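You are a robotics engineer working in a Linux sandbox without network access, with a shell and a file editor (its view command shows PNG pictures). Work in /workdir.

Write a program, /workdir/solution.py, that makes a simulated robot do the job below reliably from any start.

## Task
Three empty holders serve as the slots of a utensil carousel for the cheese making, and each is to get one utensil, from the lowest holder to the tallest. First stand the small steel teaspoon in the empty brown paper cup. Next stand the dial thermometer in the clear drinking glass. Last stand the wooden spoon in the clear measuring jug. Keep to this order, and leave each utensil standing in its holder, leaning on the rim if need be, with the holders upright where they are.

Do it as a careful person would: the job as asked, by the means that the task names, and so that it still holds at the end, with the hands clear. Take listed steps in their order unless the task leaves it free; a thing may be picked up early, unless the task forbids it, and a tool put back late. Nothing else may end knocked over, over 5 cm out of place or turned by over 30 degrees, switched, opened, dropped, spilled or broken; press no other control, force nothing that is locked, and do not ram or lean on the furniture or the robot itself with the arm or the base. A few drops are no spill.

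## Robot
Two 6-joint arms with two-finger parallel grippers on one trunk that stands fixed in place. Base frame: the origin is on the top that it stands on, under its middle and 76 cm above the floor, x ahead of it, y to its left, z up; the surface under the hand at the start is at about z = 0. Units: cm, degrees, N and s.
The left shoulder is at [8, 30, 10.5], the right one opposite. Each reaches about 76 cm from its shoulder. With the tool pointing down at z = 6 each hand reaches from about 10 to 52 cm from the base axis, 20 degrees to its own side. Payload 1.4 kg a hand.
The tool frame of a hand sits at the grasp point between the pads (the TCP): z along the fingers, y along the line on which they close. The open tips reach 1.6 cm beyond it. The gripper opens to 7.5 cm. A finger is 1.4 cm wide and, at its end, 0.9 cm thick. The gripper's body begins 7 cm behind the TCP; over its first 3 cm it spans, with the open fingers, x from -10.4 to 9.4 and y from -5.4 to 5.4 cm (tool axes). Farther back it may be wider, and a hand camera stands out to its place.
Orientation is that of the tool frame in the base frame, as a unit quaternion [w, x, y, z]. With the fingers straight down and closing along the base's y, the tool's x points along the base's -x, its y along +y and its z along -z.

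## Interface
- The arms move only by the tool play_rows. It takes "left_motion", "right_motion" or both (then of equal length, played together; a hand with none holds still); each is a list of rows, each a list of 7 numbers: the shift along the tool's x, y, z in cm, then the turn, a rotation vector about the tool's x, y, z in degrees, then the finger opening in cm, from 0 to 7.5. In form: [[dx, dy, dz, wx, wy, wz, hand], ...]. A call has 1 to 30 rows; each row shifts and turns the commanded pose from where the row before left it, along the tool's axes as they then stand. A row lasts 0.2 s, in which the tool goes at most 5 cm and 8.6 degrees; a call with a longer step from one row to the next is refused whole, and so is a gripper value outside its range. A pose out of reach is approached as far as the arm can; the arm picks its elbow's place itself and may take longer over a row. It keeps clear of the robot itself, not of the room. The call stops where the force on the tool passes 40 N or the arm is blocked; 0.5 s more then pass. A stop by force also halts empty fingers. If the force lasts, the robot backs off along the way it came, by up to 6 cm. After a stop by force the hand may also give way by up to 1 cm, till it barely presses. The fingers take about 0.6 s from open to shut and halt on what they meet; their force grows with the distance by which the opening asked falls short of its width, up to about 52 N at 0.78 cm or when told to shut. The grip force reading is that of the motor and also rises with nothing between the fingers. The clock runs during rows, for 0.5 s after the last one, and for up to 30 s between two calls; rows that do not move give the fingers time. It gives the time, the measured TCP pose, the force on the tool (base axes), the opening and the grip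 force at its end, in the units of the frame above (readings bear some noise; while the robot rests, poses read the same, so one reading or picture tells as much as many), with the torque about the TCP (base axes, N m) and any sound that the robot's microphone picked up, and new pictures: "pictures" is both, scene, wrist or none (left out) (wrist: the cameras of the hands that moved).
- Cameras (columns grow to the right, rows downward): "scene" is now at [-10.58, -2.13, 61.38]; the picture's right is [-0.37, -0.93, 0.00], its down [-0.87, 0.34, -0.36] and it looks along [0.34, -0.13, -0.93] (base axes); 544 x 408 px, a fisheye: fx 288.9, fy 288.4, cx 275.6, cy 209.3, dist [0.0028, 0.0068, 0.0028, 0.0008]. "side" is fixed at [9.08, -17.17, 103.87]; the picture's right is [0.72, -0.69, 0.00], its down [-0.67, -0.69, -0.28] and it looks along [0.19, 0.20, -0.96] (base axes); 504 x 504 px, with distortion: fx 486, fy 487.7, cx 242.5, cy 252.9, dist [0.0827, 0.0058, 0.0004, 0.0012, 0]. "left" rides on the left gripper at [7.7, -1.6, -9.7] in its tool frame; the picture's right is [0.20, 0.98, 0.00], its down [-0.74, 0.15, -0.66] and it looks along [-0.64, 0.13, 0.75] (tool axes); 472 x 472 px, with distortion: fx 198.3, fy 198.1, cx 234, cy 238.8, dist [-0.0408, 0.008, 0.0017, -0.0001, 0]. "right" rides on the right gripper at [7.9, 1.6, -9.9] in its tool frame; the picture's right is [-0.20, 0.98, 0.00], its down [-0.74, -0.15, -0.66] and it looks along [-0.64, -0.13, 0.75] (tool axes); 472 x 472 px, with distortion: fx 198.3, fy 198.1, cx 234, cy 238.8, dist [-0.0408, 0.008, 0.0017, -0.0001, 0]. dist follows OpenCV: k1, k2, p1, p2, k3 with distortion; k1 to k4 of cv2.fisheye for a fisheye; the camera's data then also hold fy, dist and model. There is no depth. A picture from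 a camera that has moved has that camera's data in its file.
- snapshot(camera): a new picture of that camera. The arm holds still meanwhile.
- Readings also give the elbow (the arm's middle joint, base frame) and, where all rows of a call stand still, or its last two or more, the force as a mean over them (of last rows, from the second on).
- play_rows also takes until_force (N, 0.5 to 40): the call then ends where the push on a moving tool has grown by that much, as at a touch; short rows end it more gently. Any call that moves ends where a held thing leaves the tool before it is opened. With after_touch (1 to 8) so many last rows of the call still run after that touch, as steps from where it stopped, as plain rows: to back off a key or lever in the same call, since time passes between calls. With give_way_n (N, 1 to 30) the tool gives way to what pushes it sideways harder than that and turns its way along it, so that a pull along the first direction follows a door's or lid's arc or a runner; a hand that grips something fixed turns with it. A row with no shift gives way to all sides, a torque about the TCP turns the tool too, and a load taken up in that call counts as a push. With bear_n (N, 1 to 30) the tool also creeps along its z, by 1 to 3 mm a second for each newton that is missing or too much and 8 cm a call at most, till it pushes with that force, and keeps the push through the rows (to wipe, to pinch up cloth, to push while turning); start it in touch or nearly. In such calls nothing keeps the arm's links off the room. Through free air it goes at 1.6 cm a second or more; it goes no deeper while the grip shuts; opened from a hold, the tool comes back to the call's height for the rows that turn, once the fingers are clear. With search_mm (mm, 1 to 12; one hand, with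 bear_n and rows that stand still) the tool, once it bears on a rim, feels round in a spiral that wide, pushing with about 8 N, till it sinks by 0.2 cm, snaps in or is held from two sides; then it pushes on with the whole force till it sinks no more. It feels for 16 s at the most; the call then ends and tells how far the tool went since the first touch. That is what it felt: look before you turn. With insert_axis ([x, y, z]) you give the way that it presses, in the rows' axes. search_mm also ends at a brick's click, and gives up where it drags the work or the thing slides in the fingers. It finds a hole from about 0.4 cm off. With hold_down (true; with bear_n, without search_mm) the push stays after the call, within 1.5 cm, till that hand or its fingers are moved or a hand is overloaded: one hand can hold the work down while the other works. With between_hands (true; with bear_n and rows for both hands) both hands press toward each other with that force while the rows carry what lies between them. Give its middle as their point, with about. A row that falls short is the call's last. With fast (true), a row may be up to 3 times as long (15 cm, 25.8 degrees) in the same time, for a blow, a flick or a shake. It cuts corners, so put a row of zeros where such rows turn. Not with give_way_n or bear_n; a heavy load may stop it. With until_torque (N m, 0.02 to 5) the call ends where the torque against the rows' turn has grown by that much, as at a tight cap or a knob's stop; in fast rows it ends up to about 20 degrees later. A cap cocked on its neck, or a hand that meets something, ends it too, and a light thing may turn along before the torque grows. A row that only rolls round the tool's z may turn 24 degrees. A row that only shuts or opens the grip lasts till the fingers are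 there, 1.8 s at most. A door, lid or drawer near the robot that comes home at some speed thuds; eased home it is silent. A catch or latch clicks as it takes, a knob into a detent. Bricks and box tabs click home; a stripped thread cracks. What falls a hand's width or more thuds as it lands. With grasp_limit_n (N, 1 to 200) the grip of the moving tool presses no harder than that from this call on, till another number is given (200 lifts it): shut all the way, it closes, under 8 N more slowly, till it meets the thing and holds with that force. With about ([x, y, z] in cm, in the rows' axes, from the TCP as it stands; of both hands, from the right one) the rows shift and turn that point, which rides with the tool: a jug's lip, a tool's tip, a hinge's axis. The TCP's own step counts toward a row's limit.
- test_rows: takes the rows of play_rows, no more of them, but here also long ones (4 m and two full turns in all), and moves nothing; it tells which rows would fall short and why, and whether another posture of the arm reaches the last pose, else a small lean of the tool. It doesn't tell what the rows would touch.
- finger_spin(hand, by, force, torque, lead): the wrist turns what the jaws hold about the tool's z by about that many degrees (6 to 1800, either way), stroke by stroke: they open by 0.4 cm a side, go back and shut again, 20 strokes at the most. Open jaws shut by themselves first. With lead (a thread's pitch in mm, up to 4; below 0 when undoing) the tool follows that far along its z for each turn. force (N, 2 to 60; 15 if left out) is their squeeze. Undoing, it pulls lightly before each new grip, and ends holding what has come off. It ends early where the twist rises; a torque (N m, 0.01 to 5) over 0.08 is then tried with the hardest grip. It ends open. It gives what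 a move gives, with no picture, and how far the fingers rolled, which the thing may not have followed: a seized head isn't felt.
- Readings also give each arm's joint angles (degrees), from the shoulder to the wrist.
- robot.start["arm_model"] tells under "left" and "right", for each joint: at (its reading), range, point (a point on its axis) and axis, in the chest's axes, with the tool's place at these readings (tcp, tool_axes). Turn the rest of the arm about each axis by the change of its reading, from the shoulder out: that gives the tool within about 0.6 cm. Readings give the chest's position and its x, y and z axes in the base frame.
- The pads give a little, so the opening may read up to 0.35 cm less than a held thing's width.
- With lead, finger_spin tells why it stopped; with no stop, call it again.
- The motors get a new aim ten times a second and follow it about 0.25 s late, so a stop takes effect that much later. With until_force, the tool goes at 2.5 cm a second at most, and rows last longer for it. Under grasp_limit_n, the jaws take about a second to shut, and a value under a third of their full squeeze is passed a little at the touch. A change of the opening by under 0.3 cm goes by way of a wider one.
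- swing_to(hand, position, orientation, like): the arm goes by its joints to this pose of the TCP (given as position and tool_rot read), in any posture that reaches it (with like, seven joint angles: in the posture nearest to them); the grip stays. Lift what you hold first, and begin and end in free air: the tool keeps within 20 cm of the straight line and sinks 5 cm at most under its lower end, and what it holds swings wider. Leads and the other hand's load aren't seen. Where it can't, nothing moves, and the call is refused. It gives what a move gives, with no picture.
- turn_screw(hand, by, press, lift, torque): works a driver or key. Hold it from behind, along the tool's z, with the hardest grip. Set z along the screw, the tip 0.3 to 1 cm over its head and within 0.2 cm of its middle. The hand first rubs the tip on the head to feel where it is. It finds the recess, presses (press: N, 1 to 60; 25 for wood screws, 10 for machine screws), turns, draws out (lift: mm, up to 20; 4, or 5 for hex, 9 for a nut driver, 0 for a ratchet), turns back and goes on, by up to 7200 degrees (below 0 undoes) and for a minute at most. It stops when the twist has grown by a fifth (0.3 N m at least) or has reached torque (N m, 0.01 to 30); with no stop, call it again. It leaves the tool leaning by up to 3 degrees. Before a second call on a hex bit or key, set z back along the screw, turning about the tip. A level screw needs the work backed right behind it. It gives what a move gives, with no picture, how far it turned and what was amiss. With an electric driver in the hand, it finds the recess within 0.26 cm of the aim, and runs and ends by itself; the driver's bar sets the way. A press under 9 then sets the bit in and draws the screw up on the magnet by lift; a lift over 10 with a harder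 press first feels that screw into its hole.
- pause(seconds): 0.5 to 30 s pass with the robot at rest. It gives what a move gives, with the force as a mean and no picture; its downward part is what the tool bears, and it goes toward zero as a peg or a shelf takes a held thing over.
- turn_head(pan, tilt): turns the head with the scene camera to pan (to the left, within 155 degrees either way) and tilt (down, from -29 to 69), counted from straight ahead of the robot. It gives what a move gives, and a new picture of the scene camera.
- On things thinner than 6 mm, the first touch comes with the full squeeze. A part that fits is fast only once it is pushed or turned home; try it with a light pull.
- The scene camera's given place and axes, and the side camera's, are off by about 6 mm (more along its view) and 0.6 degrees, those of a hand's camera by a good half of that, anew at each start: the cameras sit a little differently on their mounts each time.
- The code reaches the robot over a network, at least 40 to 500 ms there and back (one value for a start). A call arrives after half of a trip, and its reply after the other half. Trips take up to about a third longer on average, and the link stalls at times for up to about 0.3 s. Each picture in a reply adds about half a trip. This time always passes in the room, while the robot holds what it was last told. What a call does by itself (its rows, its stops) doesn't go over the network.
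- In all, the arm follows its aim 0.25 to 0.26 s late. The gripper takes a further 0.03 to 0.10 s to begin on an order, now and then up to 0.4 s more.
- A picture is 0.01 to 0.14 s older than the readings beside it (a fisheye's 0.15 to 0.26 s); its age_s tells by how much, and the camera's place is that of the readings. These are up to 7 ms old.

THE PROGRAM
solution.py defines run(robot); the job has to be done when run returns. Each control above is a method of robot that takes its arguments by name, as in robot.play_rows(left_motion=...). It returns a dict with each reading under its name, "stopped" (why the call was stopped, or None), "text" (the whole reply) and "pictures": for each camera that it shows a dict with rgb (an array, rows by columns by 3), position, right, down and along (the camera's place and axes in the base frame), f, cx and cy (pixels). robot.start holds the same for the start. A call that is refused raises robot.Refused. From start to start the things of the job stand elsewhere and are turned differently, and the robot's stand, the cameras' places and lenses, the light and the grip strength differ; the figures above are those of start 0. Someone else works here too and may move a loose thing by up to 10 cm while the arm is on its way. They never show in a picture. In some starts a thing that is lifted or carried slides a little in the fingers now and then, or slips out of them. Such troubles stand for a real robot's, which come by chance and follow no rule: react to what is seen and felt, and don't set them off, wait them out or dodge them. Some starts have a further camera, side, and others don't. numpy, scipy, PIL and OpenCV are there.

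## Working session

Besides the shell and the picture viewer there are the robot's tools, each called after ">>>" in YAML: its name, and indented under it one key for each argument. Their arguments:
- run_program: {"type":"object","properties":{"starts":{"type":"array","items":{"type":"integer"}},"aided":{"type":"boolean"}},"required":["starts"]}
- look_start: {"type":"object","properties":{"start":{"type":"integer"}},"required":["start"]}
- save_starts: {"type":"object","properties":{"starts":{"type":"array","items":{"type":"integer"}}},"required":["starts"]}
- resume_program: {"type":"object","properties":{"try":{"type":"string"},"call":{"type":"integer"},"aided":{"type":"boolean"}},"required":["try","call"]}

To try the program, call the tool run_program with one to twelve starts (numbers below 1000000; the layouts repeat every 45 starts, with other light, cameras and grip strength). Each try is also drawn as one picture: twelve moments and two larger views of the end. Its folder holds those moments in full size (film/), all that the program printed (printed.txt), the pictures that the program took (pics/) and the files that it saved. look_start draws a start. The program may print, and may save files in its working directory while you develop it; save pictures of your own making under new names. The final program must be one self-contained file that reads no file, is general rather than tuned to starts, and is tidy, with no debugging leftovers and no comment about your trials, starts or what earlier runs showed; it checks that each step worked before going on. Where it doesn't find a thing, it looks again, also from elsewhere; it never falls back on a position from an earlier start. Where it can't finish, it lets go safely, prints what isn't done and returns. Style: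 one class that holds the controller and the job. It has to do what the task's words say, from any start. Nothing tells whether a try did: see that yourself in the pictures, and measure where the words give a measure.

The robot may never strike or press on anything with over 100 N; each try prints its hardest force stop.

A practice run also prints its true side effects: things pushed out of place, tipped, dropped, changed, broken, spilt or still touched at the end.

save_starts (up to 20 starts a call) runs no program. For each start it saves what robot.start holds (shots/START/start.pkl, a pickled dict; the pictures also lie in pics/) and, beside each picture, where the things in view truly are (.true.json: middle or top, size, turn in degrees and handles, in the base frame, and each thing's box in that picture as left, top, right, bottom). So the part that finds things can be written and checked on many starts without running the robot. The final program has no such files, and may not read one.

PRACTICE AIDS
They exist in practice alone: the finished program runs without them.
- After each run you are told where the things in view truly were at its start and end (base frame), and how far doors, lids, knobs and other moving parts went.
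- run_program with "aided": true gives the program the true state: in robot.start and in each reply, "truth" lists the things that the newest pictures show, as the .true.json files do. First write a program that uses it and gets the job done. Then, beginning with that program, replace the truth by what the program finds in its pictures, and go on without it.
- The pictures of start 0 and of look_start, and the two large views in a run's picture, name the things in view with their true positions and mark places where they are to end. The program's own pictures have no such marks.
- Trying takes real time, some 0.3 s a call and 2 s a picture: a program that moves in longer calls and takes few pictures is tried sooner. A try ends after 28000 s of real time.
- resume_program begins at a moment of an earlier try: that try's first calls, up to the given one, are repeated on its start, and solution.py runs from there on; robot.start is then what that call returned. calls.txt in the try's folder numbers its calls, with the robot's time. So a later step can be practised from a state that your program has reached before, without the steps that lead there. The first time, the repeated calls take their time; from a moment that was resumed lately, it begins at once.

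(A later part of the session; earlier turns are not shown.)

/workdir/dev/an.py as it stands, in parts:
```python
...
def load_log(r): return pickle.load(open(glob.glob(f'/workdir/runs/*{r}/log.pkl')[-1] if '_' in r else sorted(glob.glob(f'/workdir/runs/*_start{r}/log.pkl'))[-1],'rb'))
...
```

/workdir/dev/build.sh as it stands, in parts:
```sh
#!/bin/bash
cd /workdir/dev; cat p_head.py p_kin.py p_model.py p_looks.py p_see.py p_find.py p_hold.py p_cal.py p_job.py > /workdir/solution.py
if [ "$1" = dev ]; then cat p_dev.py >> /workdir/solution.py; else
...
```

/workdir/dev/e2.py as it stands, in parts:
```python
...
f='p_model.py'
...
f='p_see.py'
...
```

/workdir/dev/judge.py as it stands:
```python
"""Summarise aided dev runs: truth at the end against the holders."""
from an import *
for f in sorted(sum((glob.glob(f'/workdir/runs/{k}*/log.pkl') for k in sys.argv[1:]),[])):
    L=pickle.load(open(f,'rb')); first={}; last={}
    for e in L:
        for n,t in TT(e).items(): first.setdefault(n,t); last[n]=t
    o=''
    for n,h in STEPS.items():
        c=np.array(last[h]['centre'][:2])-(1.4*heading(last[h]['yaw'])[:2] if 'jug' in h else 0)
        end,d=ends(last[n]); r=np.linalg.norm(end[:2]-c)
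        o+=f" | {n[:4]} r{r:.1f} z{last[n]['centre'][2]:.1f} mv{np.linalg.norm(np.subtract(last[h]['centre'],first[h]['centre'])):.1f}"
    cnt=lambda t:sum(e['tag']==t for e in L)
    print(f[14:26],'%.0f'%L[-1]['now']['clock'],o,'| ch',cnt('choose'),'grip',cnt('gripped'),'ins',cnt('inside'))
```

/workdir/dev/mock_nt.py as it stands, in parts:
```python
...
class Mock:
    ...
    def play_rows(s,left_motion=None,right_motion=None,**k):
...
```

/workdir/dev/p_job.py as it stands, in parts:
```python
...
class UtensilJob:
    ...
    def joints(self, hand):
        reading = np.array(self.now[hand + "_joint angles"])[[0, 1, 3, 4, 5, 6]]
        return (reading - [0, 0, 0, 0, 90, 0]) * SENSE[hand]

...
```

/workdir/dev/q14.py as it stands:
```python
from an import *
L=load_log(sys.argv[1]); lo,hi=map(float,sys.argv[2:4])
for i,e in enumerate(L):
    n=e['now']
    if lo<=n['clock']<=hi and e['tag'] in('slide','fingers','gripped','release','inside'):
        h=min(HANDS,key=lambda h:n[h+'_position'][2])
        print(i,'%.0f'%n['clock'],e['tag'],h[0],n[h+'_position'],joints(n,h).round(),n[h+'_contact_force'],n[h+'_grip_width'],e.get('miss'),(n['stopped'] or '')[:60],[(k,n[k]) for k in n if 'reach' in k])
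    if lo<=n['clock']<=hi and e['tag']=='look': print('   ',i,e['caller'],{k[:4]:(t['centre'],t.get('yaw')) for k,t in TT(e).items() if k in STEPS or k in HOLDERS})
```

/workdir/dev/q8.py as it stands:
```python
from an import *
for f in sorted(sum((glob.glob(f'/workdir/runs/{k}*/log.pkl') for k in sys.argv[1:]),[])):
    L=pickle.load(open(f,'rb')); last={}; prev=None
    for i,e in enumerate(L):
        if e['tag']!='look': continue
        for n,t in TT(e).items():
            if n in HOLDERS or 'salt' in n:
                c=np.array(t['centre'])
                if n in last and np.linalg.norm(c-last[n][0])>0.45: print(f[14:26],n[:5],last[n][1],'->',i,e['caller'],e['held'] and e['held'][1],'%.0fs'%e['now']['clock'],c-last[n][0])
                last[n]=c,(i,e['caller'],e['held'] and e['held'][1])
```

>>> run_program:
  starts: [201,202,203,204,250,206,207,208,209,210,211,212]
  aided: true

```text
start 201: the program ran to its end; ended at 335 s after 156 calls; force stops 0; side effects: none; picture: runs/044_start201/film.png
truly, at the start (base frame, cm): teaspoon middle [21.7, -38.5, 0.7], turned -158.0 degrees; paper cup middle [37.0, -33.0, 4.0], turned -90.0 degrees; dial thermometer middle [38.5, -15.4, 0.6], turned -90.0 degrees; drinking glass middle [52.2, -24.9, 5.6], turned 94.0 degrees; wooden spoon middle [20.2, -6.6, 0.8], turned 45.0 degrees; measuring jug middle [49.8, 1.5, 7.3], turned 93.0 degrees; ladle middle [31.5, 47.0, 4.4], turned -88.0 degrees; ricotta basket middle [52.0, 23.5, 3.6], turned -90.0 degrees; steel dish middle [32.7, -66.5, 1.6], turned -90.0 degrees; paper cup of salt middle [38.1, -49.7, 4.0], turned 10.0 degrees; colander middle [57.0, 45.0, 6.3], turned -70.0 degrees; ricotta basket middle [65.0, 24.0, 3.6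], turned -73.0 degrees; skimmer middle [33.8, -79.6, 2.0], turned -86.0 degrees; cheesecloth middle [10.1, 47.9, 0.0]; dough scraper middle [52.7, -42.4, 0.6], turned 90.0 degrees; ricotta basket middle [78.0, 24.5, 3.6], turned -56.0 degrees
truly, at the end (base frame, cm): teaspoon middle [38.7, -32.3, 5.8], turned -159.0 degrees; paper cup middle [37.0, -33.1, 4.0], turned -90.0 degrees; dial thermometer middle [52.8, -21.6, 11.2], turned -97.0 degrees; drinking glass middle [52.1, -25.5, 5.6], turned 93.0 degrees; wooden spoon middle [50.0, -4.4, 12.7], turned 78.0 degrees; measuring jug middle [49.8, 1.5, 7.3], turned 93.0 degrees
truly, parts that move: hob plus button slides from 0 (shut) to 2 (open) mm: -0 at the start, -0 to -0 on the way, -0 at the end; hob minus button slides from 0 (shut) to 2 (open) mm: -0 at the start, -0 to -0 on the way, -0 at the end
STOP 130.6  teaspoon 3.37
STOP 219.9  dial thermometer 3.4
clock 334.5 cpu 112

start 202: the program ran to its end; ended at 258 s after 109 calls; force stops 0; side effects: none; picture: runs/044_start202/film.png
truly, at the start (base frame, cm): teaspoon middle [14.2, -5.0, 0.7], turned 132.0 degrees; paper cup middle [32.0, -18.0, 4.0], turned -90.0 degrees; dial thermometer middle [33.5, -0.4, 0.6], turned -90.0 degrees; drinking glass middle [46.4, -6.5, 5.6], turned 40.0 degrees; wooden spoon middle [20.2, 21.4, 0.8], turned 96.0 degrees; measuring jug middle [46.2, 12.4, 7.3], turned 104.0 degrees; paper cup of salt middle [33.1, -34.7, 4.0], turned 10.0 degrees; ricotta basket middle [47.0, 38.5, 3.6], turned -90.0 degrees; dough scraper middle [47.7, -27.4, 0.6], turned 90.0 degrees; dough scraper middle [46.1, -23.2, 0.9], turned -93.0 degrees; ricotta basket middle [60.0, 39.0, 3.6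], turned -73.0 degrees; hob plus button middle [40.6, -52.7, 3.8], slid to -0.0 (shut 0.0, open 0.2); hob minus button middle [44.6, -52.7, 3.8], slid to -0.0 (shut 0.0, open 0.2); steel dish middle [27.7, -51.5, 1.6], turned -90.0 degrees; egg middle [66.1, -36.5, 3.3], turned 23.0 degrees; ladle middle [26.5, 62.0, 4.4], turned -88.0 degrees
truly, at the end (base frame, cm): teaspoon middle [32.5, -16.3, 5.7], turned -147.0 degrees; paper cup middle [32.0, -18.0, 4.0], turned -90.0 degrees; dial thermometer middle [44.1, -3.3, 11.2], turned -54.0 degrees; drinking glass middle [46.4, -6.5, 5.6], turned 40.0 degrees; wooden spoon middle [49.2, 12.3, 12.5], turned 101.0 degrees; measuring jug middle [47.6, 18.0, 7.3], turned 105.0 degrees
truly, parts that move: hob plus button slides from 0 (shut) to 2 (open) mm: -0 at the start, -0 to -0 on the way, -0 at the end; hob minus button slides from 0 (shut) to 2 (open) mm: -0 at the start, -0 to -0 on the way, -0 at the end; hob power button slides from 0 (shut) to 2 (open) mm: -0 at the start, -0 to -0 on the way, -0 at the end
disturbed 119.2 ['pape', 'drin', 'meas', 'dial'] [0.   0.21 1.43 0.01]
clock 257.4 cpu 86

start 203: the program ran to its end; ended at 246 s after 90 calls; force stops 0; side effects: none; picture: runs/044_start203/film.png
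truly, at the start (base frame, cm): teaspoon middle [19.6, -44.0, 0.7], turned -156.0 degrees; paper cup middle [37.0, -33.0, 4.0], turned -90.0 degrees; dial thermometer middle [38.5, -15.4, 0.6], turned -90.0 degrees; drinking glass middle [47.9, -14.7, 5.6], turned 1.0 degrees; wooden spoon middle [17.4, -7.1, 0.8], turned 107.0 degrees; measuring jug middle [45.7, 7.4, 7.3], turned -157.0 degrees; ladle middle [31.5, 47.0, 4.4], turned -88.0 degrees; ricotta basket middle [52.0, 23.5, 3.6], turned -90.0 degrees; steel dish middle [32.7, -66.5, 1.6], turned -90.0 degrees; paper cup of salt middle [38.1, -49.7, 4.0], turned 10.0 degrees; colander middle [57.0, 45.0, 6.3], turned -70.0 degrees; ricotta basket middle [65.0, 24.0, 3.6], turned -73.0 degrees; skimmer middle [33.8, -79.6, 2.0], turned -86.0 degrees; hob plus button middle [45.6, -67.7, 3.8], slid to -0.0 (shut 0.0, open 0.2); hob minus button middle [49.6, -67.7, 3.8], slid to -0.0 (shut 0.0, open 0.2); cheesecloth middle [10.1, 47.9, 0.0]
truly, at the end (base frame, cm): teaspoon middle [38.2, -32.6, 5.6], turned -150.0 degrees; paper cup middle [37.0, -33.0, 4.0], turned -90.0 degrees; dial thermometer middle [51.8, -14.8, 11.1], turned -179.0 degrees; drinking glass middle [47.9, -14.7, 5.6], turned 1.0 degrees; wooden spoon middle [47.4, 4.1, 12.9], turned 98.0 degrees; measuring jug middle [45.7, 7.4, 7.3], turned -157.0 degrees
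truly, parts that move: hob plus button slides from 0 (shut) to 2 (open) mm: -0 at the start, -0 to -0 on the way, -0 at the end; hob minus button slides from 0 (shut) to 2 (open) mm: -0 at the start, -0 to -0 on the way, -0 at the end; hob power button slides from 0 (shut) to 2 (open) mm: -0 at the start, -0 to -0 on the way, -0 at the end
clock 245.9 cpu 85

start 204: the program ran to its end; ended at 321 s after 139 calls; force stops 0; side effects: none; picture: runs/044_start204/film.png
truly, at the start (base frame, cm): teaspoon middle [11.9, -8.1, 0.7], turned -74.0 degrees; paper cup middle [27.8, -18.2, 4.0], turned 70.0 degrees; dial thermometer middle [31.3, 11.3, 0.6], turned -86.0 degrees; drinking glass middle [47.0, -8.4, 5.6], turned -68.0 degrees; wooden spoon middle [24.0, 10.0, 0.8], turned -90.0 degrees; measuring jug middle [43.2, 9.8, 7.3], turned -96.0 degrees; paper cup of salt middle [33.1, -34.7, 4.0], turned 10.0 degrees; dough scraper middle [47.7, -27.4, 0.6], turned 90.0 degrees; ricotta basket middle [47.0, 38.5, 3.6], turned -90.0 degrees; dough scraper middle [46.1, -23.2, 0.9], turned -93.0 degrees; ricotta basket middle [60.0, 39.0, 3.6], turned -73.0 degrees; hob plus button middle [40.6, -52.7, 3.8], slid to -0.0 (shut 0.0, open 0.2); hob minus button middle [44.6, -52.7, 3.8], slid to -0.0 (shut 0.0, open 0.2); steel dish middle [27.7, -51.5, 1.6], turned -90.0 degrees; ladle middle [26.5, 62.0, 4.4], turned -88.0 degrees; paper cup of eggs middle [68.3, -37.8, 3.7], turned -70.0 degrees
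truly, at the end (base frame, cm): teaspoon middle [28.7, -17.2, 5.6], turned -150.0 degrees; paper cup middle [27.8, -18.2, 4.0], turned 70.0 degrees; dial thermometer middle [50.2, -5.9, 11.1], turned -146.0 degrees; drinking glass middle [47.0, -8.4, 5.6], turned -68.0 degrees; wooden spoon middle [44.2, 7.5, 13.0], turned 91.0 degrees; measuring jug middle [43.2, 9.9, 7.3], turned -96.0 degrees
truly, parts that move: hob plus button slides from 0 (shut) to 2 (open) mm: -0 at the start, -0 to -0 on the way, -0 at the end; hob minus button slides from 0 (shut) to 2 (open) mm: -0 at the start, -0 to -0 on the way, -0 at the end
clock 321.1 cpu 96

start 250: the program ran to its end; ended at 372 s after 310 calls; force stops 0; side effects: none; picture: runs/044_start250/film.png
truly, at the start (base frame, cm): teaspoon middle [5.9, -15.3, 0.7], turned 116.0 degrees; paper cup middle [27.0, -18.0, 4.0], turned -90.0 degrees; dial thermometer middle [28.5, -0.4, 0.6], turned -90.0 degrees; drinking glass middle [41.4, 0.9, 5.6], turned 21.0 degrees; wooden spoon middle [6.0, 12.3, 0.8], turned 180.0 degrees; measuring jug middle [41.4, 19.5, 7.3], turned 99.0 degrees; dough scraper middle [42.7, -27.4, 0.6], turned 90.0 degrees; dough scraper middle [41.1, -23.2, 0.9], turned -93.0 degrees; paper cup of salt middle [28.1, -34.7, 4.0], turned 10.0 degrees; ricotta basket middle [42.0, 38.5, 3.6], turned -90.0 degrees; hob minus button middle [39.6, -52.7, 3.8], slid to -0.0 (shut 0.0, open 0.2); hob plus button middle [35.6, -52.7, 3.8], slid to -0.0 (shut 0.0, open 0.2); paper cup of eggs middle [63.3, -37.8, 3.7], turned -70.0 degrees; ricotta basket middle [55.0, 39.0, 3.6], turned -73.0 degrees; ladle middle [21.5, 62.0, 4.4], turned -88.0 degrees; hob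 power button middle [54.0, -52.7, 3.8], slid to -0.0 (shut 0.0, open 0.2)
truly, at the end (base frame, cm): teaspoon middle [26.1, -19.1, 5.6], turned 65.0 degrees; paper cup middle [27.0, -18.0, 4.0], turned -90.0 degrees; dial thermometer middle [45.4, 0.9, 11.1], turned -180.0 degrees; drinking glass middle [41.4, 0.9, 5.6], turned 21.0 degrees; wooden spoon middle [42.3, 13.8, 12.5], turned 102.0 degrees; measuring jug middle [41.4, 19.5, 7.3], turned 99.0 degrees
truly, parts that move: hob minus button slides from 0 (shut) to 2 (open) mm: -0 at the start, -0 to -0 on the way, -0 at the end; hob plus button slides from 0 (shut) to 2 (open) mm: -0 at the start, -0 to -0 on the way, -0 at the end; hob power button slides from 0 (shut) to 2 (open) mm: -0 at the start, -0 to -0 on the way, -0 at the end; dial turns from 0 (shut) to 355 (open) degrees: 0 at the start, 0 to 0 on the way, 0 at the end
PUSH 30.5 teaspoon right [  6. -15. 116.] [-6.  -2.6 -1.3] 9.0
clock 372.0 cpu 93

start 206: the program ran to its end; ended at 416 s after 181 calls; force stops 0; side effects: none; picture: runs/044_start206/film.png
truly, at the start (base frame, cm): teaspoon middle [18.0, 7.7, 0.7], turned -87.0 degrees; paper cup middle [32.0, 12.0, 4.0], turned -90.0 degrees; dial thermometer middle [33.5, 29.6, 0.6], turned -90.0 degrees; drinking glass middle [46.2, 25.2, 5.6], turned -82.0 degrees; wooden spoon middle [11.4, 47.2, 0.8], turned 37.0 degrees; measuring jug middle [37.0, 51.8, 7.3], turned 90.0 degrees; hob plus button middle [40.6, -22.7, 3.8], slid to -0.0 (shut 0.0, open 0.2); hob minus button middle [44.6, -22.7, 3.8], slid to -0.0 (shut 0.0, open 0.2); steel dish middle [27.7, -21.5, 1.6], turned -90.0 degrees; skimmer middle [28.8, -34.6, 2.0], turned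 -86.0 degrees; paper cup of salt middle [33.1, -4.7, 4.0], turned 10.0 degrees; hob power button middle [59.0, -22.7, 3.8], slid to -0.0 (shut 0.0, open 0.2); dough scraper middle [46.1, 6.8, 0.9], turned -93.0 degrees; stock pot middle [49.8, -43.1, 13.6], turned -90.0 degrees; induction hob middle [49.8, -40.5, 3.0], turned -90.0 degrees; dough scraper middle [47.7, 2.6, 0.6], turned 90.0 degrees
truly, at the end (base frame, cm): teaspoon middle [29.2, 9.0, 5.6], turned 87.0 degrees; paper cup middle [29.5, 10.3, 4.0], turned -77.0 degrees; dial thermometer middle [46.6, 21.4, 11.1], turned 98.0 degrees; drinking glass middle [46.2, 25.3, 5.6], turned -82.0 degrees; wooden spoon middle [40.9, 50.2, 13.0], turned -168.0 degrees; measuring jug middle [37.0, 51.8, 7.3], turned 90.0 degrees
truly, parts that move: hob plus button slides from 0 (shut) to 2 (open) mm: -0 at the start, -0 to -0 on the way, -0 at the end; hob minus button slides from 0 (shut) to 2 (open) mm: -0 at the start, -0 to -0 on the way, -0 at the end; hob power button slides from 0 (shut) to 2 (open) mm: -0 at the start, -0 to -0 on the way, -0 at the end
STOP 143.4  dial thermometer 3.41
clock 416.0 cpu 130

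start 207: the program ran to its end; ended at 240 s after 141 calls; force stops 0; side effects: none; picture: runs/044_start207/film.png
truly, at the start (base frame, cm): teaspoon middle [23.3, -22.8, 0.7], turned -41.0 degrees; paper cup middle [37.0, -23.0, 4.0], turned -90.0 degrees; dial thermometer middle [38.5, -5.4, 0.6], turned -90.0 degrees; drinking glass middle [51.3, -7.2, 5.6], turned -1.0 degrees; wooden spoon middle [22.3, 12.4, 0.8], turned -49.0 degrees; measuring jug middle [50.5, 11.7, 7.3], turned -73.0 degrees; paper cup of salt middle [38.1, -39.7, 4.0], turned 10.0 degrees; ricotta basket middle [52.0, 33.5, 3.6], turned -90.0 degrees; dough scraper middle [51.1, -28.2, 0.9], turned -93.0 degrees; dough scraper middle [52.7, -32.4, 0.6], turned 90.0 degrees; ladle middle [31.5, 57.0, 4.4], turned -88.0 degrees; ricotta basket middle [65.0, 34.0, 3.6], turned -73.0 degrees; hob plus button middle [45.6, -57.7, 3.8], slid to -0.0 (shut 0.0, open 0.2); steel dish middle [32.7, -56.5, 1.6], turned -90.0 degrees; hob minus button middle [49.6, -57.7, 3.8], slid to -0.0 (shut 0.0, open 0.2); colander middle [57.0, 55.0, 6.3], turned -70.0 degrees
truly, at the end (base frame, cm): teaspoon middle [37.1, -21.3, 5.7], turned -88.0 degrees; paper cup middle [37.0, -23.0, 4.0], turned -90.0 degrees; dial thermometer middle [53.6, -10.5, 11.1], turned 129.0 degrees; drinking glass middle [51.3, -7.2, 5.6], turned -1.0 degrees; wooden spoon middle [48.9, 17.4, 12.5], turned -69.0 degrees; measuring jug middle [50.5, 11.7, 7.3], turned -73.0 degrees
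truly, parts that move: hob plus button slides from 0 (shut) to 2 (open) mm: -0 at the start, -0 to -0 on the way, -0 at the end; hob minus button slides from 0 (shut) to 2 (open) mm: -0 at the start, -0 to -0 on the way, -0 at the end; hob power button slides from 0 (shut) to 2 (open) mm: -0 at the start, -0 to -0 on the way, -0 at the end
clock 239.8 cpu 83

start 208: the program ran to its end; ended at 348 s after 234 calls; force stops 0; side effects: none; picture: runs/044_start208/film.png
truly, at the start (base frame, cm): teaspoon middle [17.4, -19.4, 0.7], turned -174.0 degrees; paper cup middle [32.0, -18.0, 4.0], turned -90.0 degrees; dial thermometer middle [33.5, -0.4, 0.6], turned -90.0 degrees; drinking glass middle [45.1, 4.6, 5.6], turned -119.0 degrees; wooden spoon middle [21.8, 14.5, 0.8], turned 71.0 degrees; measuring jug middle [43.0, 21.5, 7.3], turned 1.0 degrees; paper cup of salt middle [33.1, -34.7, 4.0], turned 10.0 degrees; dough scraper middle [47.7, -27.4, 0.6], turned 90.0 degrees; dough scraper middle [46.1, -23.2, 0.9], turned -93.0 degrees; ricotta basket middle [47.0, 38.5, 3.6], turned -90.0 degrees; hob plus button middle [40.6, -52.7, 3.8], slid to -0.0 (shut 0.0, open 0.2); hob minus button middle [44.6, -52.7, 3.8], slid to -0.0 (shut 0.0, open 0.2); ricotta basket middle [60.0, 39.0, 3.6], turned -73.0 degrees; steel dish middle [27.7, -51.5, 1.6], turned -90.0 degrees; egg middle [66.1, -36.5, 3.3], turned 23.0 degrees; ladle middle [26.5, 62.0, 4.4], turned -88.0 degrees
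truly, at the end (base frame, cm): teaspoon middle [32.7, -16.9, 5.6], turned -139.0 degrees; paper cup middle [32.0, -18.0, 4.0], turned -90.0 degrees; dial thermometer middle [49.1, 3.9, 11.0], turned 171.0 degrees; drinking glass middle [45.1, 4.6, 5.6], turned -119.0 degrees; wooden spoon middle [41.7, 17.6, 12.9], turned 97.0 degrees; measuring jug middle [43.1, 21.4, 7.3], turned 1.0 degrees
truly, parts that move: hob plus button slides from 0 (shut) to 2 (open) mm: -0 at the start, -0 to -0 on the way, -0 at the end; hob minus button slides from 0 (shut) to 2 (open) mm: -0 at the start, -0 to -0 on the way, -0 at the end; dial turns from 0 (shut) to 355 (open) degrees: 0 at the start, 0 to 0 on the way, 0 at the end
disturbed 60.9 ['pape', 'drin', 'meas', 'teas'] [0.01 0.04 0.02 0.52]
clock 347.9 cpu 98

start 209: the program ran to its end; ended at 426 s after 172 calls; force stops 0; side effects: none; picture: runs/044_start209/film.png
truly, at the start (base frame, cm): teaspoon middle [18.7, -14.0, 0.7], turned -148.0 degrees; paper cup middle [37.0, -13.0, 4.0], turned -90.0 degrees; dial thermometer middle [38.5, 4.6, 0.6], turned -90.0 degrees; drinking glass middle [54.4, 3.3, 5.6], turned -87.0 degrees; wooden spoon middle [21.6, 11.5, 0.8], turned 136.0 degrees; measuring jug middle [48.0, 18.5, 7.3], turned -90.0 degrees; paper cup of salt middle [38.1, -29.7, 4.0], turned 10.0 degrees; dough scraper middle [52.7, -22.4, 0.6], turned 90.0 degrees; hob plus button middle [45.6, -47.7, 3.8], slid to -0.0 (shut 0.0, open 0.2); ricotta basket middle [52.0, 43.5, 3.6], turned -90.0 degrees; steel dish middle [32.7, -46.5, 1.6], turned -90.0 degrees; hob minus button middle [49.6, -47.7, 3.8], slid to -0.0 (shut 0.0, open 0.2); dough scraper middle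 [51.1, -18.2, 0.9], turned -93.0 degrees; skimmer middle [33.8, -59.6, 2.0], turned -86.0 degrees; ricotta basket middle [65.0, 44.0, 3.6], turned -73.0 degrees; ladle middle [31.5, 67.0, 4.4], turned -88.0 degrees
truly, at the end (base frame, cm): teaspoon middle [38.4, -12.1, 5.6], turned -109.0 degrees; paper cup middle [37.0, -13.0, 4.0], turned -90.0 degrees; dial thermometer middle [58.3, 2.5, 11.1], turned 171.0 degrees; drinking glass middle [54.4, 3.3, 5.6], turned -87.0 degrees; wooden spoon middle [48.3, 16.2, 12.9], turned 92.0 degrees; measuring jug middle [48.0, 18.6, 7.3], turned -90.0 degrees
truly, parts that move: hob plus button slides from 0 (shut) to 2 (open) mm: -0 at the start, -0 to -0 on the way, -0 at the end; hob minus button slides from 0 (shut) to 2 (open) mm: -0 at the start, -0 to -0 on the way, -0 at the end; dial turns from 0 (shut) to 355 (open) degrees: 0 at the start, 0 to 0 on the way, 0 at the end
disturbed 54.2 ['pape', 'drin', 'meas', 'teas'] [0.04 0.02 0.01 0.69]
STOP 245.3  dial thermometer 3.38
STOP 354.4  wooden spoon 4.0
clock 426.2 cpu 133

start 210: the program ran to its end; ended at 429 s after 150 calls; force stops 0; side effects: none; picture: runs/044_start210/film.png
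truly, at the start (base frame, cm): teaspoon middle [20.5, 17.0, 0.7], turned -131.0 degrees; paper cup middle [37.0, 27.0, 4.0], turned -90.0 degrees; dial thermometer middle [38.5, 44.6, 0.6], turned -90.0 degrees; drinking glass middle [51.5, 40.0, 5.6], turned -173.0 degrees; wooden spoon middle [18.7, 48.1, 0.8], turned -147.0 degrees; measuring jug middle [44.8, 66.1, 7.3], turned -2.0 degrees; dough scraper middle [51.1, 21.8, 0.9], turned -93.0 degrees; paper cup of salt middle [38.1, 10.3, 4.0], turned 10.0 degrees; dough scraper middle [52.7, 17.6, 0.6], turned 90.0 degrees; skimmer middle [33.8, -19.6, 2.0], turned -86.0 degrees; stock pot middle [54.8, -28.1, 13.6], turned -90.0 degrees; induction hob middle [54.8, -25.5, 3.0], turned -90.0 degrees; steel dish middle [32.7, -6.5, 1.6], turned -90.0 degrees; hob plus button middle [45.6, -7.7, 3.8], slid to -0.0 (shut 0.0, open 0.2); egg middle [71.1, 8.5, 3.3], turned 23.0 degrees; hob minus button middle [49.6, -7.7, 3.8], slid to -0.0 (shut 0.0, open 0.2)
truly, at the end (base frame, cm): teaspoon middle [38.4, 26.2, 5.7], turned 152.0 degrees; paper cup middle [37.0, 26.9, 4.0], turned -90.0 degrees; dial thermometer middle [50.9, 35.9, 11.0], turned 86.0 degrees; drinking glass middle [51.5, 40.0, 5.6], turned -172.0 degrees; wooden spoon middle [42.1, 62.5, 12.9], turned 69.0 degrees; measuring jug middle [44.8, 66.1, 7.3], turned -2.0 degrees; stock pot middle [54.8, -28.1, 13.6], turned -90.0 degrees
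truly, parts that move: hob plus button slides from 0 (shut) to 2 (open) mm: -0 at the start, -0 to -0 on the way, -0 at the end; hob minus button slides from 0 (shut) to 2 (open) mm: -0 at the start, -0 to -0 on the way, -0 at the end; hob power button slides from 0 (shut) to 2 (open) mm: -0 at the start, -0 to -0 on the way, -0 at the end
disturbed 117.5 ['pape', 'drin', 'meas', 'teas'] [0.06 0.1  0.02 0.86]
clock 428.3 cpu 119

start 211: the program ran to its end; ended at 441 s after 183 calls; force stops 0; side effects: none; picture: runs/044_start211/film.png
truly, at the start (base frame, cm): teaspoon middle [25.0, 16.2, 0.7], turned 75.0 degrees; paper cup middle [37.0, 27.0, 4.0], turned -90.0 degrees; dial thermometer middle [38.5, 44.6, 0.6], turned -90.0 degrees; drinking glass middle [52.7, 40.3, 5.6], turned 172.0 degrees; wooden spoon middle [17.2, 54.6, 0.8], turned 139.0 degrees; measuring jug middle [52.1, 61.9, 7.3], turned -91.0 degrees; dough scraper middle [51.1, 21.8, 0.9], turned -93.0 degrees; paper cup of salt middle [38.1, 10.3, 4.0], turned 10.0 degrees; dough scraper middle [52.7, 17.6, 0.6], turned 90.0 degrees; skimmer middle [33.8, -19.6, 2.0], turned -86.0 degrees; stock pot middle [54.8, -28.1, 13.6], turned -90.0 degrees; induction hob middle [54.8, -25.5, 3.0], turned -90.0 degrees; steel dish middle [32.7, -6.5, 1.6], turned -90.0 degrees; hob plus button middle [45.6, -7.7, 3.8], slid to -0.0 (shut 0.0, open 0.2); egg middle [71.1, 8.5, 3.3], turned 23.0 degrees; hob minus button middle [49.6, -7.7, 3.8], slid to -0.0 (shut 0.0, open 0.2)
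truly, at the end (base frame, cm): teaspoon middle [38.4, 25.9, 5.6], turned 108.0 degrees; paper cup middle [36.9, 26.8, 4.0], turned -90.0 degrees; dial thermometer middle [53.0, 36.3, 11.1], turned 97.0 degrees; drinking glass middle [52.7, 40.3, 5.6], turned 172.0 degrees; wooden spoon middle [50.1, 59.8, 13.3], turned 57.0 degrees; measuring jug middle [52.1, 61.9, 7.3], turned -91.0 degrees
truly, parts that move: hob plus button slides from 0 (shut) to 2 (open) mm: -0 at the start, -0 to -0 on the way, -0 at the end; hob minus button slides from 0 (shut) to 2 (open) mm: -0 at the start, -0 to -0 on the way, -0 at the end; hob power button slides from 0 (shut) to 2 (open) mm: -0 at the start, -0 to -0 on the way, -0 at the end
STOP 220.0  dial thermometer 3.42
STOP 364.3  wooden spoon 4.0
clock 440.9 cpu 146

start 212: the program ran to its end; ended at 515 s after 232 calls; force stops 0; side effects: none; picture: runs/044_start212/film.png
truly, at the start (base frame, cm): teaspoon middle [19.0, -16.7, 0.7], turned 167.0 degrees; paper cup middle [35.6, -10.5, 4.0], turned -90.0 degrees; dial thermometer middle [38.5, 10.5, 0.6], turned -92.0 degrees; drinking glass middle [50.6, -2.8, 5.6], turned 178.0 degrees; wooden spoon middle [17.0, 16.2, 0.8], turned 89.0 degrees; measuring jug middle [51.1, 17.7, 7.3], turned -73.0 degrees; paper cup of salt middle [38.1, -29.7, 4.0], turned 10.0 degrees; dough scraper middle [52.7, -22.4, 0.6], turned 90.0 degrees; ricotta basket middle [52.0, 43.5, 3.6], turned -90.0 degrees; hob plus button middle [45.6, -47.7, 3.8], slid to -0.0 (shut 0.0, open 0.2); steel dish middle [32.7, -46.5, 1.6], turned -90.0 degrees; hob minus button middle [49.6, -47.7, 3.8], slid to -0.0 (shut 0.0, open 0.2); dough scraper middle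 [51.1, -18.2, 0.9], turned -93.0 degrees; ricotta basket middle [65.0, 44.0, 3.6], turned -73.0 degrees; skimmer middle [33.8, -59.6, 2.0], turned -86.0 degrees; hob power button middle [64.0, -47.7, 3.8], slid to -0.0 (shut 0.0, open 0.2)
truly, at the end (base frame, cm): teaspoon middle [35.4, -12.3, 5.6], turned 96.0 degrees; paper cup middle [35.7, -10.8, 4.0], turned -91.0 degrees; dial thermometer middle [47.9, -4.7, 11.2], turned 33.0 degrees; drinking glass middle [51.1, -2.5, 5.6], turned -179.0 degrees; wooden spoon middle [45.7, 17.9, 14.9], turned 12.0 degrees; measuring jug middle [51.1, 17.7, 7.3], turned -73.0 degrees
truly, parts that move: hob plus button slides from 0 (shut) to 2 (open) mm: -0 at the start, -0 to -0 on the way, -0 at the end; hob minus button slides from 0 (shut) to 2 (open) mm: -0 at the start, -0 to -0 on the way, -0 at the end; hob power button slides from 0 (shut) to 2 (open) mm: -0 at the start, -0 to -0 on the way, -0 at the end
disturbed 56.7 ['pape', 'drin', 'meas', 'teas'] [0.11 0.02 0.02 0.88]
STOP 112.3  teaspoon 3.38
PUSH 119.1 teaspoon left [ 26. -10. 114.] [-5.   2.3 -1.3] -5.5
STOP 309.8  dial thermometer 3.41
PUSH 315.0 dial thermometer left [ 41.   6. 278.] [-14.6  -1.6  -1.3] 9.0
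PUSH 351.3 dial thermometer left [ 41.   5. 280.] [-14.6  -1.6  -1.3] 9.0
clock 515.1 cpu 160
```

```bash
cd /workdir/dev; python judge.py 044; python q8.py 044 | cut -c1-200; python an.py 206 0 200 | cut -c1-230 | grep -v come_d | head -30; python an.py 212 290 520| cut -c1-230 | grep -v "come_d" | head -30
```

```text
044_start201 334  | teas r3.4 z5.8 mv0.1 | dial r2.5 z11.2 mv0.6 | wood r3.5 z12.7 mv0.0 | ch 6 grip 6 ins 3
044_start202 257  | teas r4.1 z5.7 mv0.0 | dial r1.6 z11.2 mv0.0 | wood r3.9 z12.5 mv5.8 | ch 4 grip 3 ins 3
044_start203 246  | teas r4.1 z5.6 mv0.0 | dial r2.4 z11.1 mv0.0 | wood r4.1 z12.9 mv0.0 | ch 3 grip 3 ins 3
044_start204 321  | teas r4.1 z5.6 mv0.0 | dial r1.2 z11.1 mv0.0 | wood r3.8 z13.0 mv0.1 | ch 4 grip 4 ins 3
044_start206 416  | teas r4.0 z5.6 mv3.0 | dial r2.4 z11.1 mv0.1 | wood r3.4 z13.0 mv0.0 | ch 6 grip 6 ins 3
044_start207 240  | teas r3.5 z5.7 mv0.0 | dial r1.2 z11.1 mv0.0 | wood r3.3 z12.5 mv0.0 | ch 4 grip 3 ins 3
044_start208 348  | teas r4.1 z5.6 mv0.0 | dial r0.9 z11.0 mv0.0 | wood r3.7 z12.9 mv0.1 | ch 5 grip 4 ins 3
044_start209 426  | teas r4.0 z5.6 mv0.0 | dial r1.7 z11.1 mv0.0 | wood r4.0 z12.9 mv0.1 | ch 7 grip 6 ins 3
044_start210 428  | teas r3.6 z5.7 mv0.1 | dial r1.2 z11.0 mv0.0 | wood r3.8 z12.9 mv0.0 | ch 5 grip 4 ins 3
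044_start211 441  | teas r4.1 z5.6 mv0.2 | dial r1.5 z11.1 mv0.0 | wood r2.2 z13.3 mv0.0 | ch 5 grip 5 ins 3
044_start212 515  | teas r3.8 z5.6 mv0.3 | dial r1.7 z11.2 mv0.6 | wood r2.4 z14.9 mv0.0 | ch 10 grip 6 ins 3
044_start250 372  | teas r3.8 z5.6 mv0.0 | dial r1.3 z11.1 mv0.0 | wood r3.8 z12.5 mv0.0 | ch 4 grip 3 ins 3
044_start201 drink (204, 'aim', 'dial thermometer') -> 215 set_in dial thermometer 271s [-0.1 -0.6  0. ]
044_start202 measu (58, 'clear_view', None) -> 67 come_down None 119s [1.4 5.6 0. ]
044_start206 paper (53, 'set_in', 'teaspoon') -> 58 clear_view None 108s [-2.5 -1.7  0. ]
044_start212 drink (307, 'aim', 'dial thermometer') -> 318 set_in dial thermometer 444s [0.5 0.3 0. ]
 s0.1/0 s0.1/1
2 14 begin
3 15 clear_ pap 1.09(0.1) dri 0.93(0.2) mea 0.76(0.4) woo 0.73(0.7) dia 1.03(0.3) tea 1.18(0.2)
10 36 clear_ pap 1.04(0.1) dri 0.92(0.1) mea 0.77(0.4) woo 0.78(0.6) dia 0.93(0.2) tea 1.17(0.2) | c1.9 (0.0 0.0 1.9)
31 70 reach_ sh-0.04 GRIP l teas w0.6 d[ 0.2 -0.1 -0.1] s0.4/0 s0.2/0 i1.6
42 90 aim w0.61 tiperr [-1.4 -0.1  0. ] SLIP 0.0 [ 0.2 -0.3  0.  -2.9 -0.3] sh0.00,0.06,0.03 s0.2/1 s0.1/1 T0.1/1 IN d[-0.   0.1 -0. ]
53 98 set_in w0.61 tiperr [-1.  -0.3 -0.4] sh0.00 s0.1/0
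58 108 clear_ pap 0.89(0.1) dri 0.92(0.1) mea 0.77(0.4) STAND 4.4 az71/87.0 z[0.5, 10.6] woo 0.77(0.8) dia 0.98(0.2) tea 0.32 | c5.1 (1.5 0.0 6.2)
80 138 reach_ sh0.16 GRIP l dial w0.23 d[-1. -0.  0.] s!1.0/2 s0.1/0
89 151 clear_ pap 0.89(0.1) dri 0.93(0.1) mea 0.77(0.4) STAND -0.9 az23/-87.0 z[0.0, 1.2] woo 0.77(0.6) dia 1.08(0.3) tea 0.33 | c5.1 (1.7 0.0 5.5)
111 180 reach_ sh0.21 GRIP l dial w0.24 d[-0.9 -0.   0. ] s0.9/2 s0.1/0
 s0.1/0
210 302 reach_ sh0.05 GRIP l dial w0.21 d[ 0.1  0.  -0.2] s0.7/0 s!0.1/0
220 315 clear_ pap 0.97(0.1) dri 1.39(0.1) mea 1.00(0.1) STAND -0.9 az-0/-98.0 z[-0.2, 9.6] woo 1.21(0.3) dia 0.97(3.1) tea 0.33 | c9.1 (5.6 0.0 11.7)
245 351 clear_ pap 0.87(0.1) dri 1.37(0.1) mea 1.00(0.1) woo 1.22(0.4) dia 0.99(3.1) tea 0.33 | c11.7 (6.7 0.0 11.7)
269 391 clear_ pap 0.94(0.1) dri 1.39(0.1) mea 0.99(0.1) woo 1.23(0.3) dia 1.04(0.1) tea 0.33 | c8.2 (2.1 0.0 8.2)
290 417 reach_ sh0.07 GRIP l dial w0.24 d[ 0.5 -0.2  0.1] s0.7/1 s0.1/0 i5.5
301 432 aim w0.24 tiperr [ 2.  -2.1 -0.7] SLIP 0.0 [-1.2  0.3 -0.4  6.5 -5.5] sh0.05,0.13,0.06 s0.1/1
307 436 aim w0.24 tiperr [ 0.6 -0.5  1.2] SLIP 0.0 [ 0.  -0.3 -0.   0.2 -1.5] sh0.05,0.12,0.07 s0.2/0 s0.5/0 T!2.0/3 IN d[-0.4 -0.1  0.4]
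318 444 set_in w0.24 tiperr [ 0.9 -0.5  0.5] sh0.19 s0.3/1
323 455 clear_ pap 0.96(0.1) dri 1.19(0.0) mea 0.99(0.1) STAND 4.0 az36/33.0 z[0.0, 22.3] woo 1.20(0.4) dia 0.26 tea 0.32 | c0.2 (0.0 0.0 0.2)
345 483 reach_ sh0.04 GRIP l wood w1.04 d[-0.6  0.  -0.1] s0.6/1 s0.1/0 i0.4
356 495 aim w1.04 tiperr [-1.3 -1.1  5.9] SLIP 0.0 [ -0.8   0.1  -0.3 -15.5  -2.5] sh0.04,0.07,0.01 i2.0
362 499 aim w1.04 tiperr [-1.  -1.6  0. ] SLIP 0.0 [-0.5 -0.4 -0.5  0.3 -1.2] sh0.08,0.04,0.02 s0.2/1 s0.2/1 T0.3/0 IN d[0.2 0.2 0.2]
373 508 set_in w1.03 tiperr [-1.9 -1.9 -0.7] sh0.04 s0.1/1
378 515 clear_ pap 0.94(0.1) dri 1.18(0.0) mea 0.97(0.1) STAND 10.6 az15/12.0 z[-0.1, 29.9] woo 0.38 dia 0.27 tea 0.33
```

```bash
cd /workdir/dev; python q14.py 206 88 110 | cut -c1-300; ls ../runs/044_start206/film; python - <<'E'
from an import *
L=load_log('206')
for i in range(50,60):
    e=L[i]; n=e['now']; print(i,e['tag'],e.get('caller'),round(n['clock'],1),n['left_position'],n['left_tool_rot'],joints(n,'left').round(),n['left_grip_width'])
E
python - <<'E'
from PIL import Image
import glob
a=Image.open(sorted(glob.glob('/workdir/runs/044_start212/film/*.png'))[-1]).convert('RGB').crop((170,40,430,240)).resize((780,600),Image.LANCZOS)
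fs=sorted(glob.glob('/workdir/runs/044_start206/pics/*_scene.png')); print([f[-13:-10] for f in fs][:20])
a.save('/workdir/view/e212.png')
E
```

```text
    42 aim {'teas': ([31.1, 8.1, 22.6], 79.0), 'pape': ([32.0, 12.0, 4.0], -90.0), 'dial': ([33.5, 29.6, 0.6], -90.0), 'drin': ([46.2, 25.2, 5.6], -82.0), 'wood': ([11.4, 47.2, 0.8], 37.0), 'meas': ([37.0, 51.8, 7.3], 90.0)}
46 92 slide l [31.25, 8.46, 24.48] [ -16.   -0.   93.   79.   40. -103.] [1.5, 0.1, 0.5] 0.61 [ 0.1 -0.   0.2]  []
48 95 slide l [31.14, 8.88, 13.89] [ -15.    0.  116.   56.   38. -102.] [0.6, -0.6, 1.1] 0.61 [-0.1  0.   0.1]  []
50 97 slide l [31.34, 9.98, 11.47] [-13.   2. 120.  52.  38. -99.] [0.0, -1.4, 1.1] 0.61 [-0.   0.1 -0. ]  []
51 97 inside l [31.34, 9.98, 11.47] [-13.   2. 120.  52.  38. -99.] [0.0, -1.4, 1.1] 0.61 None  []
    53 set_in {'teas': ([31.1, 9.8, 9.6], 79.0), 'pape': ([32.0, 12.0, 4.0], -90.0), 'dial': ([33.5, 29.6, 0.6], -90.0), 'drin': ([46.2, 25.2, 5.6], -82.0), 'wood': ([11.4, 47.2, 0.8], 37.0), 'meas': ([37.0, 51.8, 7.3], 90.0)}
55 99 fingers l [31.31, 10.0, 11.36] [-13.   2. 120.  52.  38. -99.] [1.0, -0.5, 1.8] 1.82 None  []
56 100 fingers l [31.36, 9.95, 11.37] [-13.   2. 120.  52.  38. -99.] [1.0, -0.6, 1.0] 4.51 None  []
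57 102 slide l [31.63, 12.45, 15.4] [ -8.   0. 112.  66.  38. -93.] [-2.5, -0.9, -2.6] 4.51 [ 0.   0.  -0.1]  []
    58 clear_view {'teas': ([29.2, 9.0, 5.6], 87.0), 'pape': ([29.5, 10.3, 4.0], -77.0), 'dial': ([33.5, 29.6, 0.6], -90.0), 'drin': ([46.2, 25.2, 5.6], -82.0), 'wood': ([11.4, 47.2, 0.8], 37.0), 'meas': ([37.0, 51.8, 7.3], 90.0)}
00_0s.png
01_51s.png
02_90s.png
03_146s.png
04_197s.png
05_239s.png
06_297s.png
07_326s.png
08_349s.png
09_368s.png
10_396s.png
11_416s.png
50 slide None 97.1 [31.34, 9.98, 11.47] [-0.245, -0.631, 0.702, -0.222] [-13.   2. 120.  52.  38. -99.] 0.61
51 inside None 97.1 [31.34, 9.98, 11.47] [-0.245, -0.631, 0.702, -0.222] [-13.   2. 120.  52.  38. -99.] 0.61
52 carry None 98.0 [31.34, 9.98, 11.47] [-0.245, -0.631, 0.701, -0.223] [-13.   2. 120.  52.  38. -99.] 0.61
53 look set_in 98.0 [31.34, 9.98, 11.47] [-0.245, -0.631, 0.701, -0.223] [-13.   2. 120.  52.  38. -99.] 0.61
54 shifts None 98.0 [31.34, 9.98, 11.47] [-0.245, -0.631, 0.701, -0.223] [-13.   2. 120.  52.  38. -99.] 0.61
55 fingers None 99.4 [31.31, 10.0, 11.36] [-0.244, -0.629, 0.703, -0.224] [-13.   2. 120.  52.  38. -99.] 1.82
56 fingers None 100.5 [31.36, 9.95, 11.37] [-0.244, -0.628, 0.704, -0.224] [-13.   2. 120.  52.  38. -99.] 4.51
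57 slide None 102.0 [31.63, 12.45, 15.4] [-0.242, -0.631, 0.703, -0.222] [ -8.   0. 112.  66.  38. -93.] 4.51
58 look clear_view 108.5 [32.14, 32.05, 49.61] [0.787, -0.025, 0.616, 0.02] [  6. -42. 100.  18.   2.  -1.] 4.51
59 find None 108.5 [32.14, 32.05, 49.61] [0.787, -0.025, 0.616, 0.02] [  6. -42. 100.  18.   2.  -1.] 4.51
['000', '007', '008', '009', '010', '011', '014', '016', '018', '023', '032', '037', '043', '046', '048', '050', '054', '062', '065', '067']
```

View /workdir/view/e212.png

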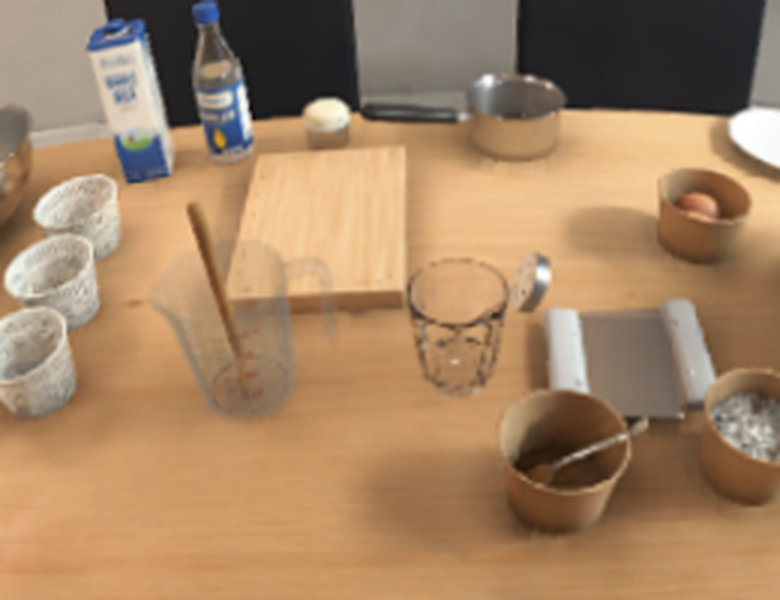

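```bash
cd /workdir; awk '$2>92 && $2<110' runs/044_start206/calls.txt; cat dev/p_dev.py | head -30; cat > solution.py <<'E'
import numpy as np
def show(tag, r):
    t = {x['name']: x for x in r['truth']} if isinstance(r['truth'], list) else r['truth']
    print(tag, r['clock'], r['left_position'], r['left_contact_force'], [(k, v) for k, v in t.items() if k in ('teaspoon', 'paper cup')])
def run(robot):
    from scipy.spatial.transform import Rotation
    r = robot.play_rows(left_motion=[[0,0,0,0,0,0,1.8]], pictures='both'); show('1.8', r)
    r = robot.play_rows(left_motion=[[0,0,0,0,0,0,4.5]], pictures='both'); show('4.5', r)
    w,x,y,z = r['left_tool_rot']; R = Rotation.from_quat([x,y,z,w]).as_matrix()
    d = (np.array([0,0,-4.0]) + np.array([0,0,1.0]) @ R) / 4
    r = robot.play_rows(left_motion=[[*d,0,0,0,4.5]]*4, pictures='both'); show('out', r)
E
```

```text
27 92.4 s play_rows
28 95.0 s play_rows
29 97.1 s play_rows
30 98.0 s play_rows
31 99.4 s play_rows
32 100.5 s play_rows
33 102.0 s play_rows
34 107.6 s play_rows
35 108.5 s play_rows


class Dev(UtensilJob):
    def __init__(self, robot):
        super().__init__(robot)
        self.log = []

    def note(self, tag, **values):
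        self.log.append(dict(tag=tag, now={k: v for k, v in self.now.items() if k not in ("pictures", "text")}, held=self.held, **values))

    def play(self, hand, rows, **options):
        had = self.held
        ok = super().play(hand, rows, **options)
        if had: self.note("carry", w=self.now[had[0] + "_grip_width"], g=self.now[had[0] + "_grip_force"])
        if not ok and "until_force" not in options:
            print("STOP", self.now["clock"], (self.now["stopped"] or "")[:70][30:], had and had[1], self.now[hand + "_grip_width"])
        return ok

    def set_fingers(self, hand, opening, **options):
        ok = super().set_fingers(hand, opening, **options)
        if "pictures" not in options: self.note("fingers", hand=hand, opening=opening)
        return ok

    def release(self, **options):
        self.note("release", w=self.now[self.held[0] + "_grip_width"], g=self.now[self.held[0] + "_grip_force"])
        super().release(**options)

    def look(self, hand="left", pictures="scene"):
        view = super().look(hand, pictures)
        import sys
```

```bash
cd /workdir; grep -n "def TT" -A4 dev/an.py; python - <<'E'
s=open('/workdir/solution.py').read()
s=s.replace("""    t = {x['name']: x for x in r['truth']} if isinstance(r['truth'], list) else r['truth']
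""","""    t = {x['name']: (x['centre'], x.get('yaw')) for x in r['truth']}
""")
open('/workdir/solution.py','w').write(s)
E
```

```text
3:def TT(e): return {t['name']:t for t in e['now'].get('truth',[])}
4-def ends(t):
5-    L=UTENSILS[t['name']]['length']; span=t['foot_top_z'][1]-t['foot_top_z'][0]
6-    s=np.clip((span-{'teaspoon':1.0,'dial thermometer':0.5,'wooden spoon':0.6}[t['name']])/L,0,1); d=np.r_[np.sqrt(1-s*s)*heading(t['yaw'])[:2],-s]
7-    return np.array(t['centre'])+d*L/2,d
```

>>> resume_program:
  try: "044_start206"
  call: 30
  aided: true

```text
start 206: the program ran to its end; ended at 102 s after 3 calls; force stops 0; side effects: none; picture: runs/045_start206/film.png
truly, at the start (base frame, cm): teaspoon middle [18.0, 7.7, 0.7], turned -87.0 degrees; paper cup middle [32.0, 12.0, 4.0], turned -90.0 degrees; dial thermometer middle [33.5, 29.6, 0.6], turned -90.0 degrees; drinking glass middle [46.2, 25.2, 5.6], turned -82.0 degrees; wooden spoon middle [11.4, 47.2, 0.8], turned 37.0 degrees; measuring jug middle [37.0, 51.8, 7.3], turned 90.0 degrees; hob plus button middle [40.6, -22.7, 3.8], slid to -0.0 (shut 0.0, open 0.2); hob minus button middle [44.6, -22.7, 3.8], slid to -0.0 (shut 0.0, open 0.2); steel dish middle [27.7, -21.5, 1.6], turned -90.0 degrees; skimmer middle [28.8, -34.6, 2.0], turned -86.0 degrees; paper cup of salt middle [33.1, -4.7, 4.0], turned 10.0 degrees; hob power button middle [59.0, -22.7, 3.8], slid to -0.0 (shut 0.0, open 0.2); dough scraper middle [46.1, 6.8, 0.9], turned -93.0 degrees; stock pot middle [49.8, -43.1, 13.6], turned -90.0 degrees; induction hob middle [49.8, -40.5, 3.0], turned -90.0 degrees; dough scraper middle [47.7, 2.6, 0.6], turned 90.0 degrees
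truly, at the end (base frame, cm): teaspoon middle [29.8, 8.9, 5.6], turned 89.0 degrees; paper cup middle [29.7, 10.1, 4.0], turned -82.0 degrees; dial thermometer middle [33.5, 29.6, 0.6], turned -90.0 degrees; drinking glass middle [46.2, 25.2, 5.6], turned -82.0 degrees; wooden spoon middle [11.4, 47.2, 0.8], turned 37.0 degrees; measuring jug middle [37.0, 51.8, 7.3], turned 90.0 degrees; dough scraper middle [46.1, 6.8, 0.9], turned -93.0 degrees; paper cup of salt middle [33.1, -4.7, 4.0], turned 10.0 degrees; dough scraper middle [47.7, 2.6, 0.6], turned 90.0 degrees; steel dish middle [27.7, -21.5, 1.6], turned -90.0 degrees; egg middle [66.1, -6.5, 3.3], turned 23.0 degrees; paper cup of eggs middle [68.3, -7.8, 3.7], turned -70.0 degrees
truly, parts that move: hob plus button slides from 0 (shut) to 2 (open) mm: -0 at the start, -0 to -0 on the way, -0 at the end; hob minus button slides from 0 (shut) to 2 (open) mm: -0 at the start, -0 to -0 on the way, -0 at the end; hob power button slides from 0 (shut) to 2 (open) mm: -0 at the start, -0 to -0 on the way, -0 at the end
1.8 98.7 [31.31, 9.96, 11.3] [-0.6, -1.1, -2.0] [('teaspoon', ([29.8, 8.8, 5.6], 89.0)), ('paper cup', ([29.7, 10.1, 4.0], -82.0))]
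4.5 99.9 [31.45, 9.98, 11.43] [-2.2, -0.9, -0.6] [('teaspoon', ([29.8, 8.9, 5.6], 89.0)), ('paper cup', ([29.7, 10.1, 4.0], -82.0))]
out 101.6 [31.64, 12.47, 15.34] [-1.3, -0.2, -2.0] [('teaspoon', ([29.8, 8.9, 5.6], 89.0)), ('paper cup', ([29.7, 10.1, 4.0], -82.0))]
```

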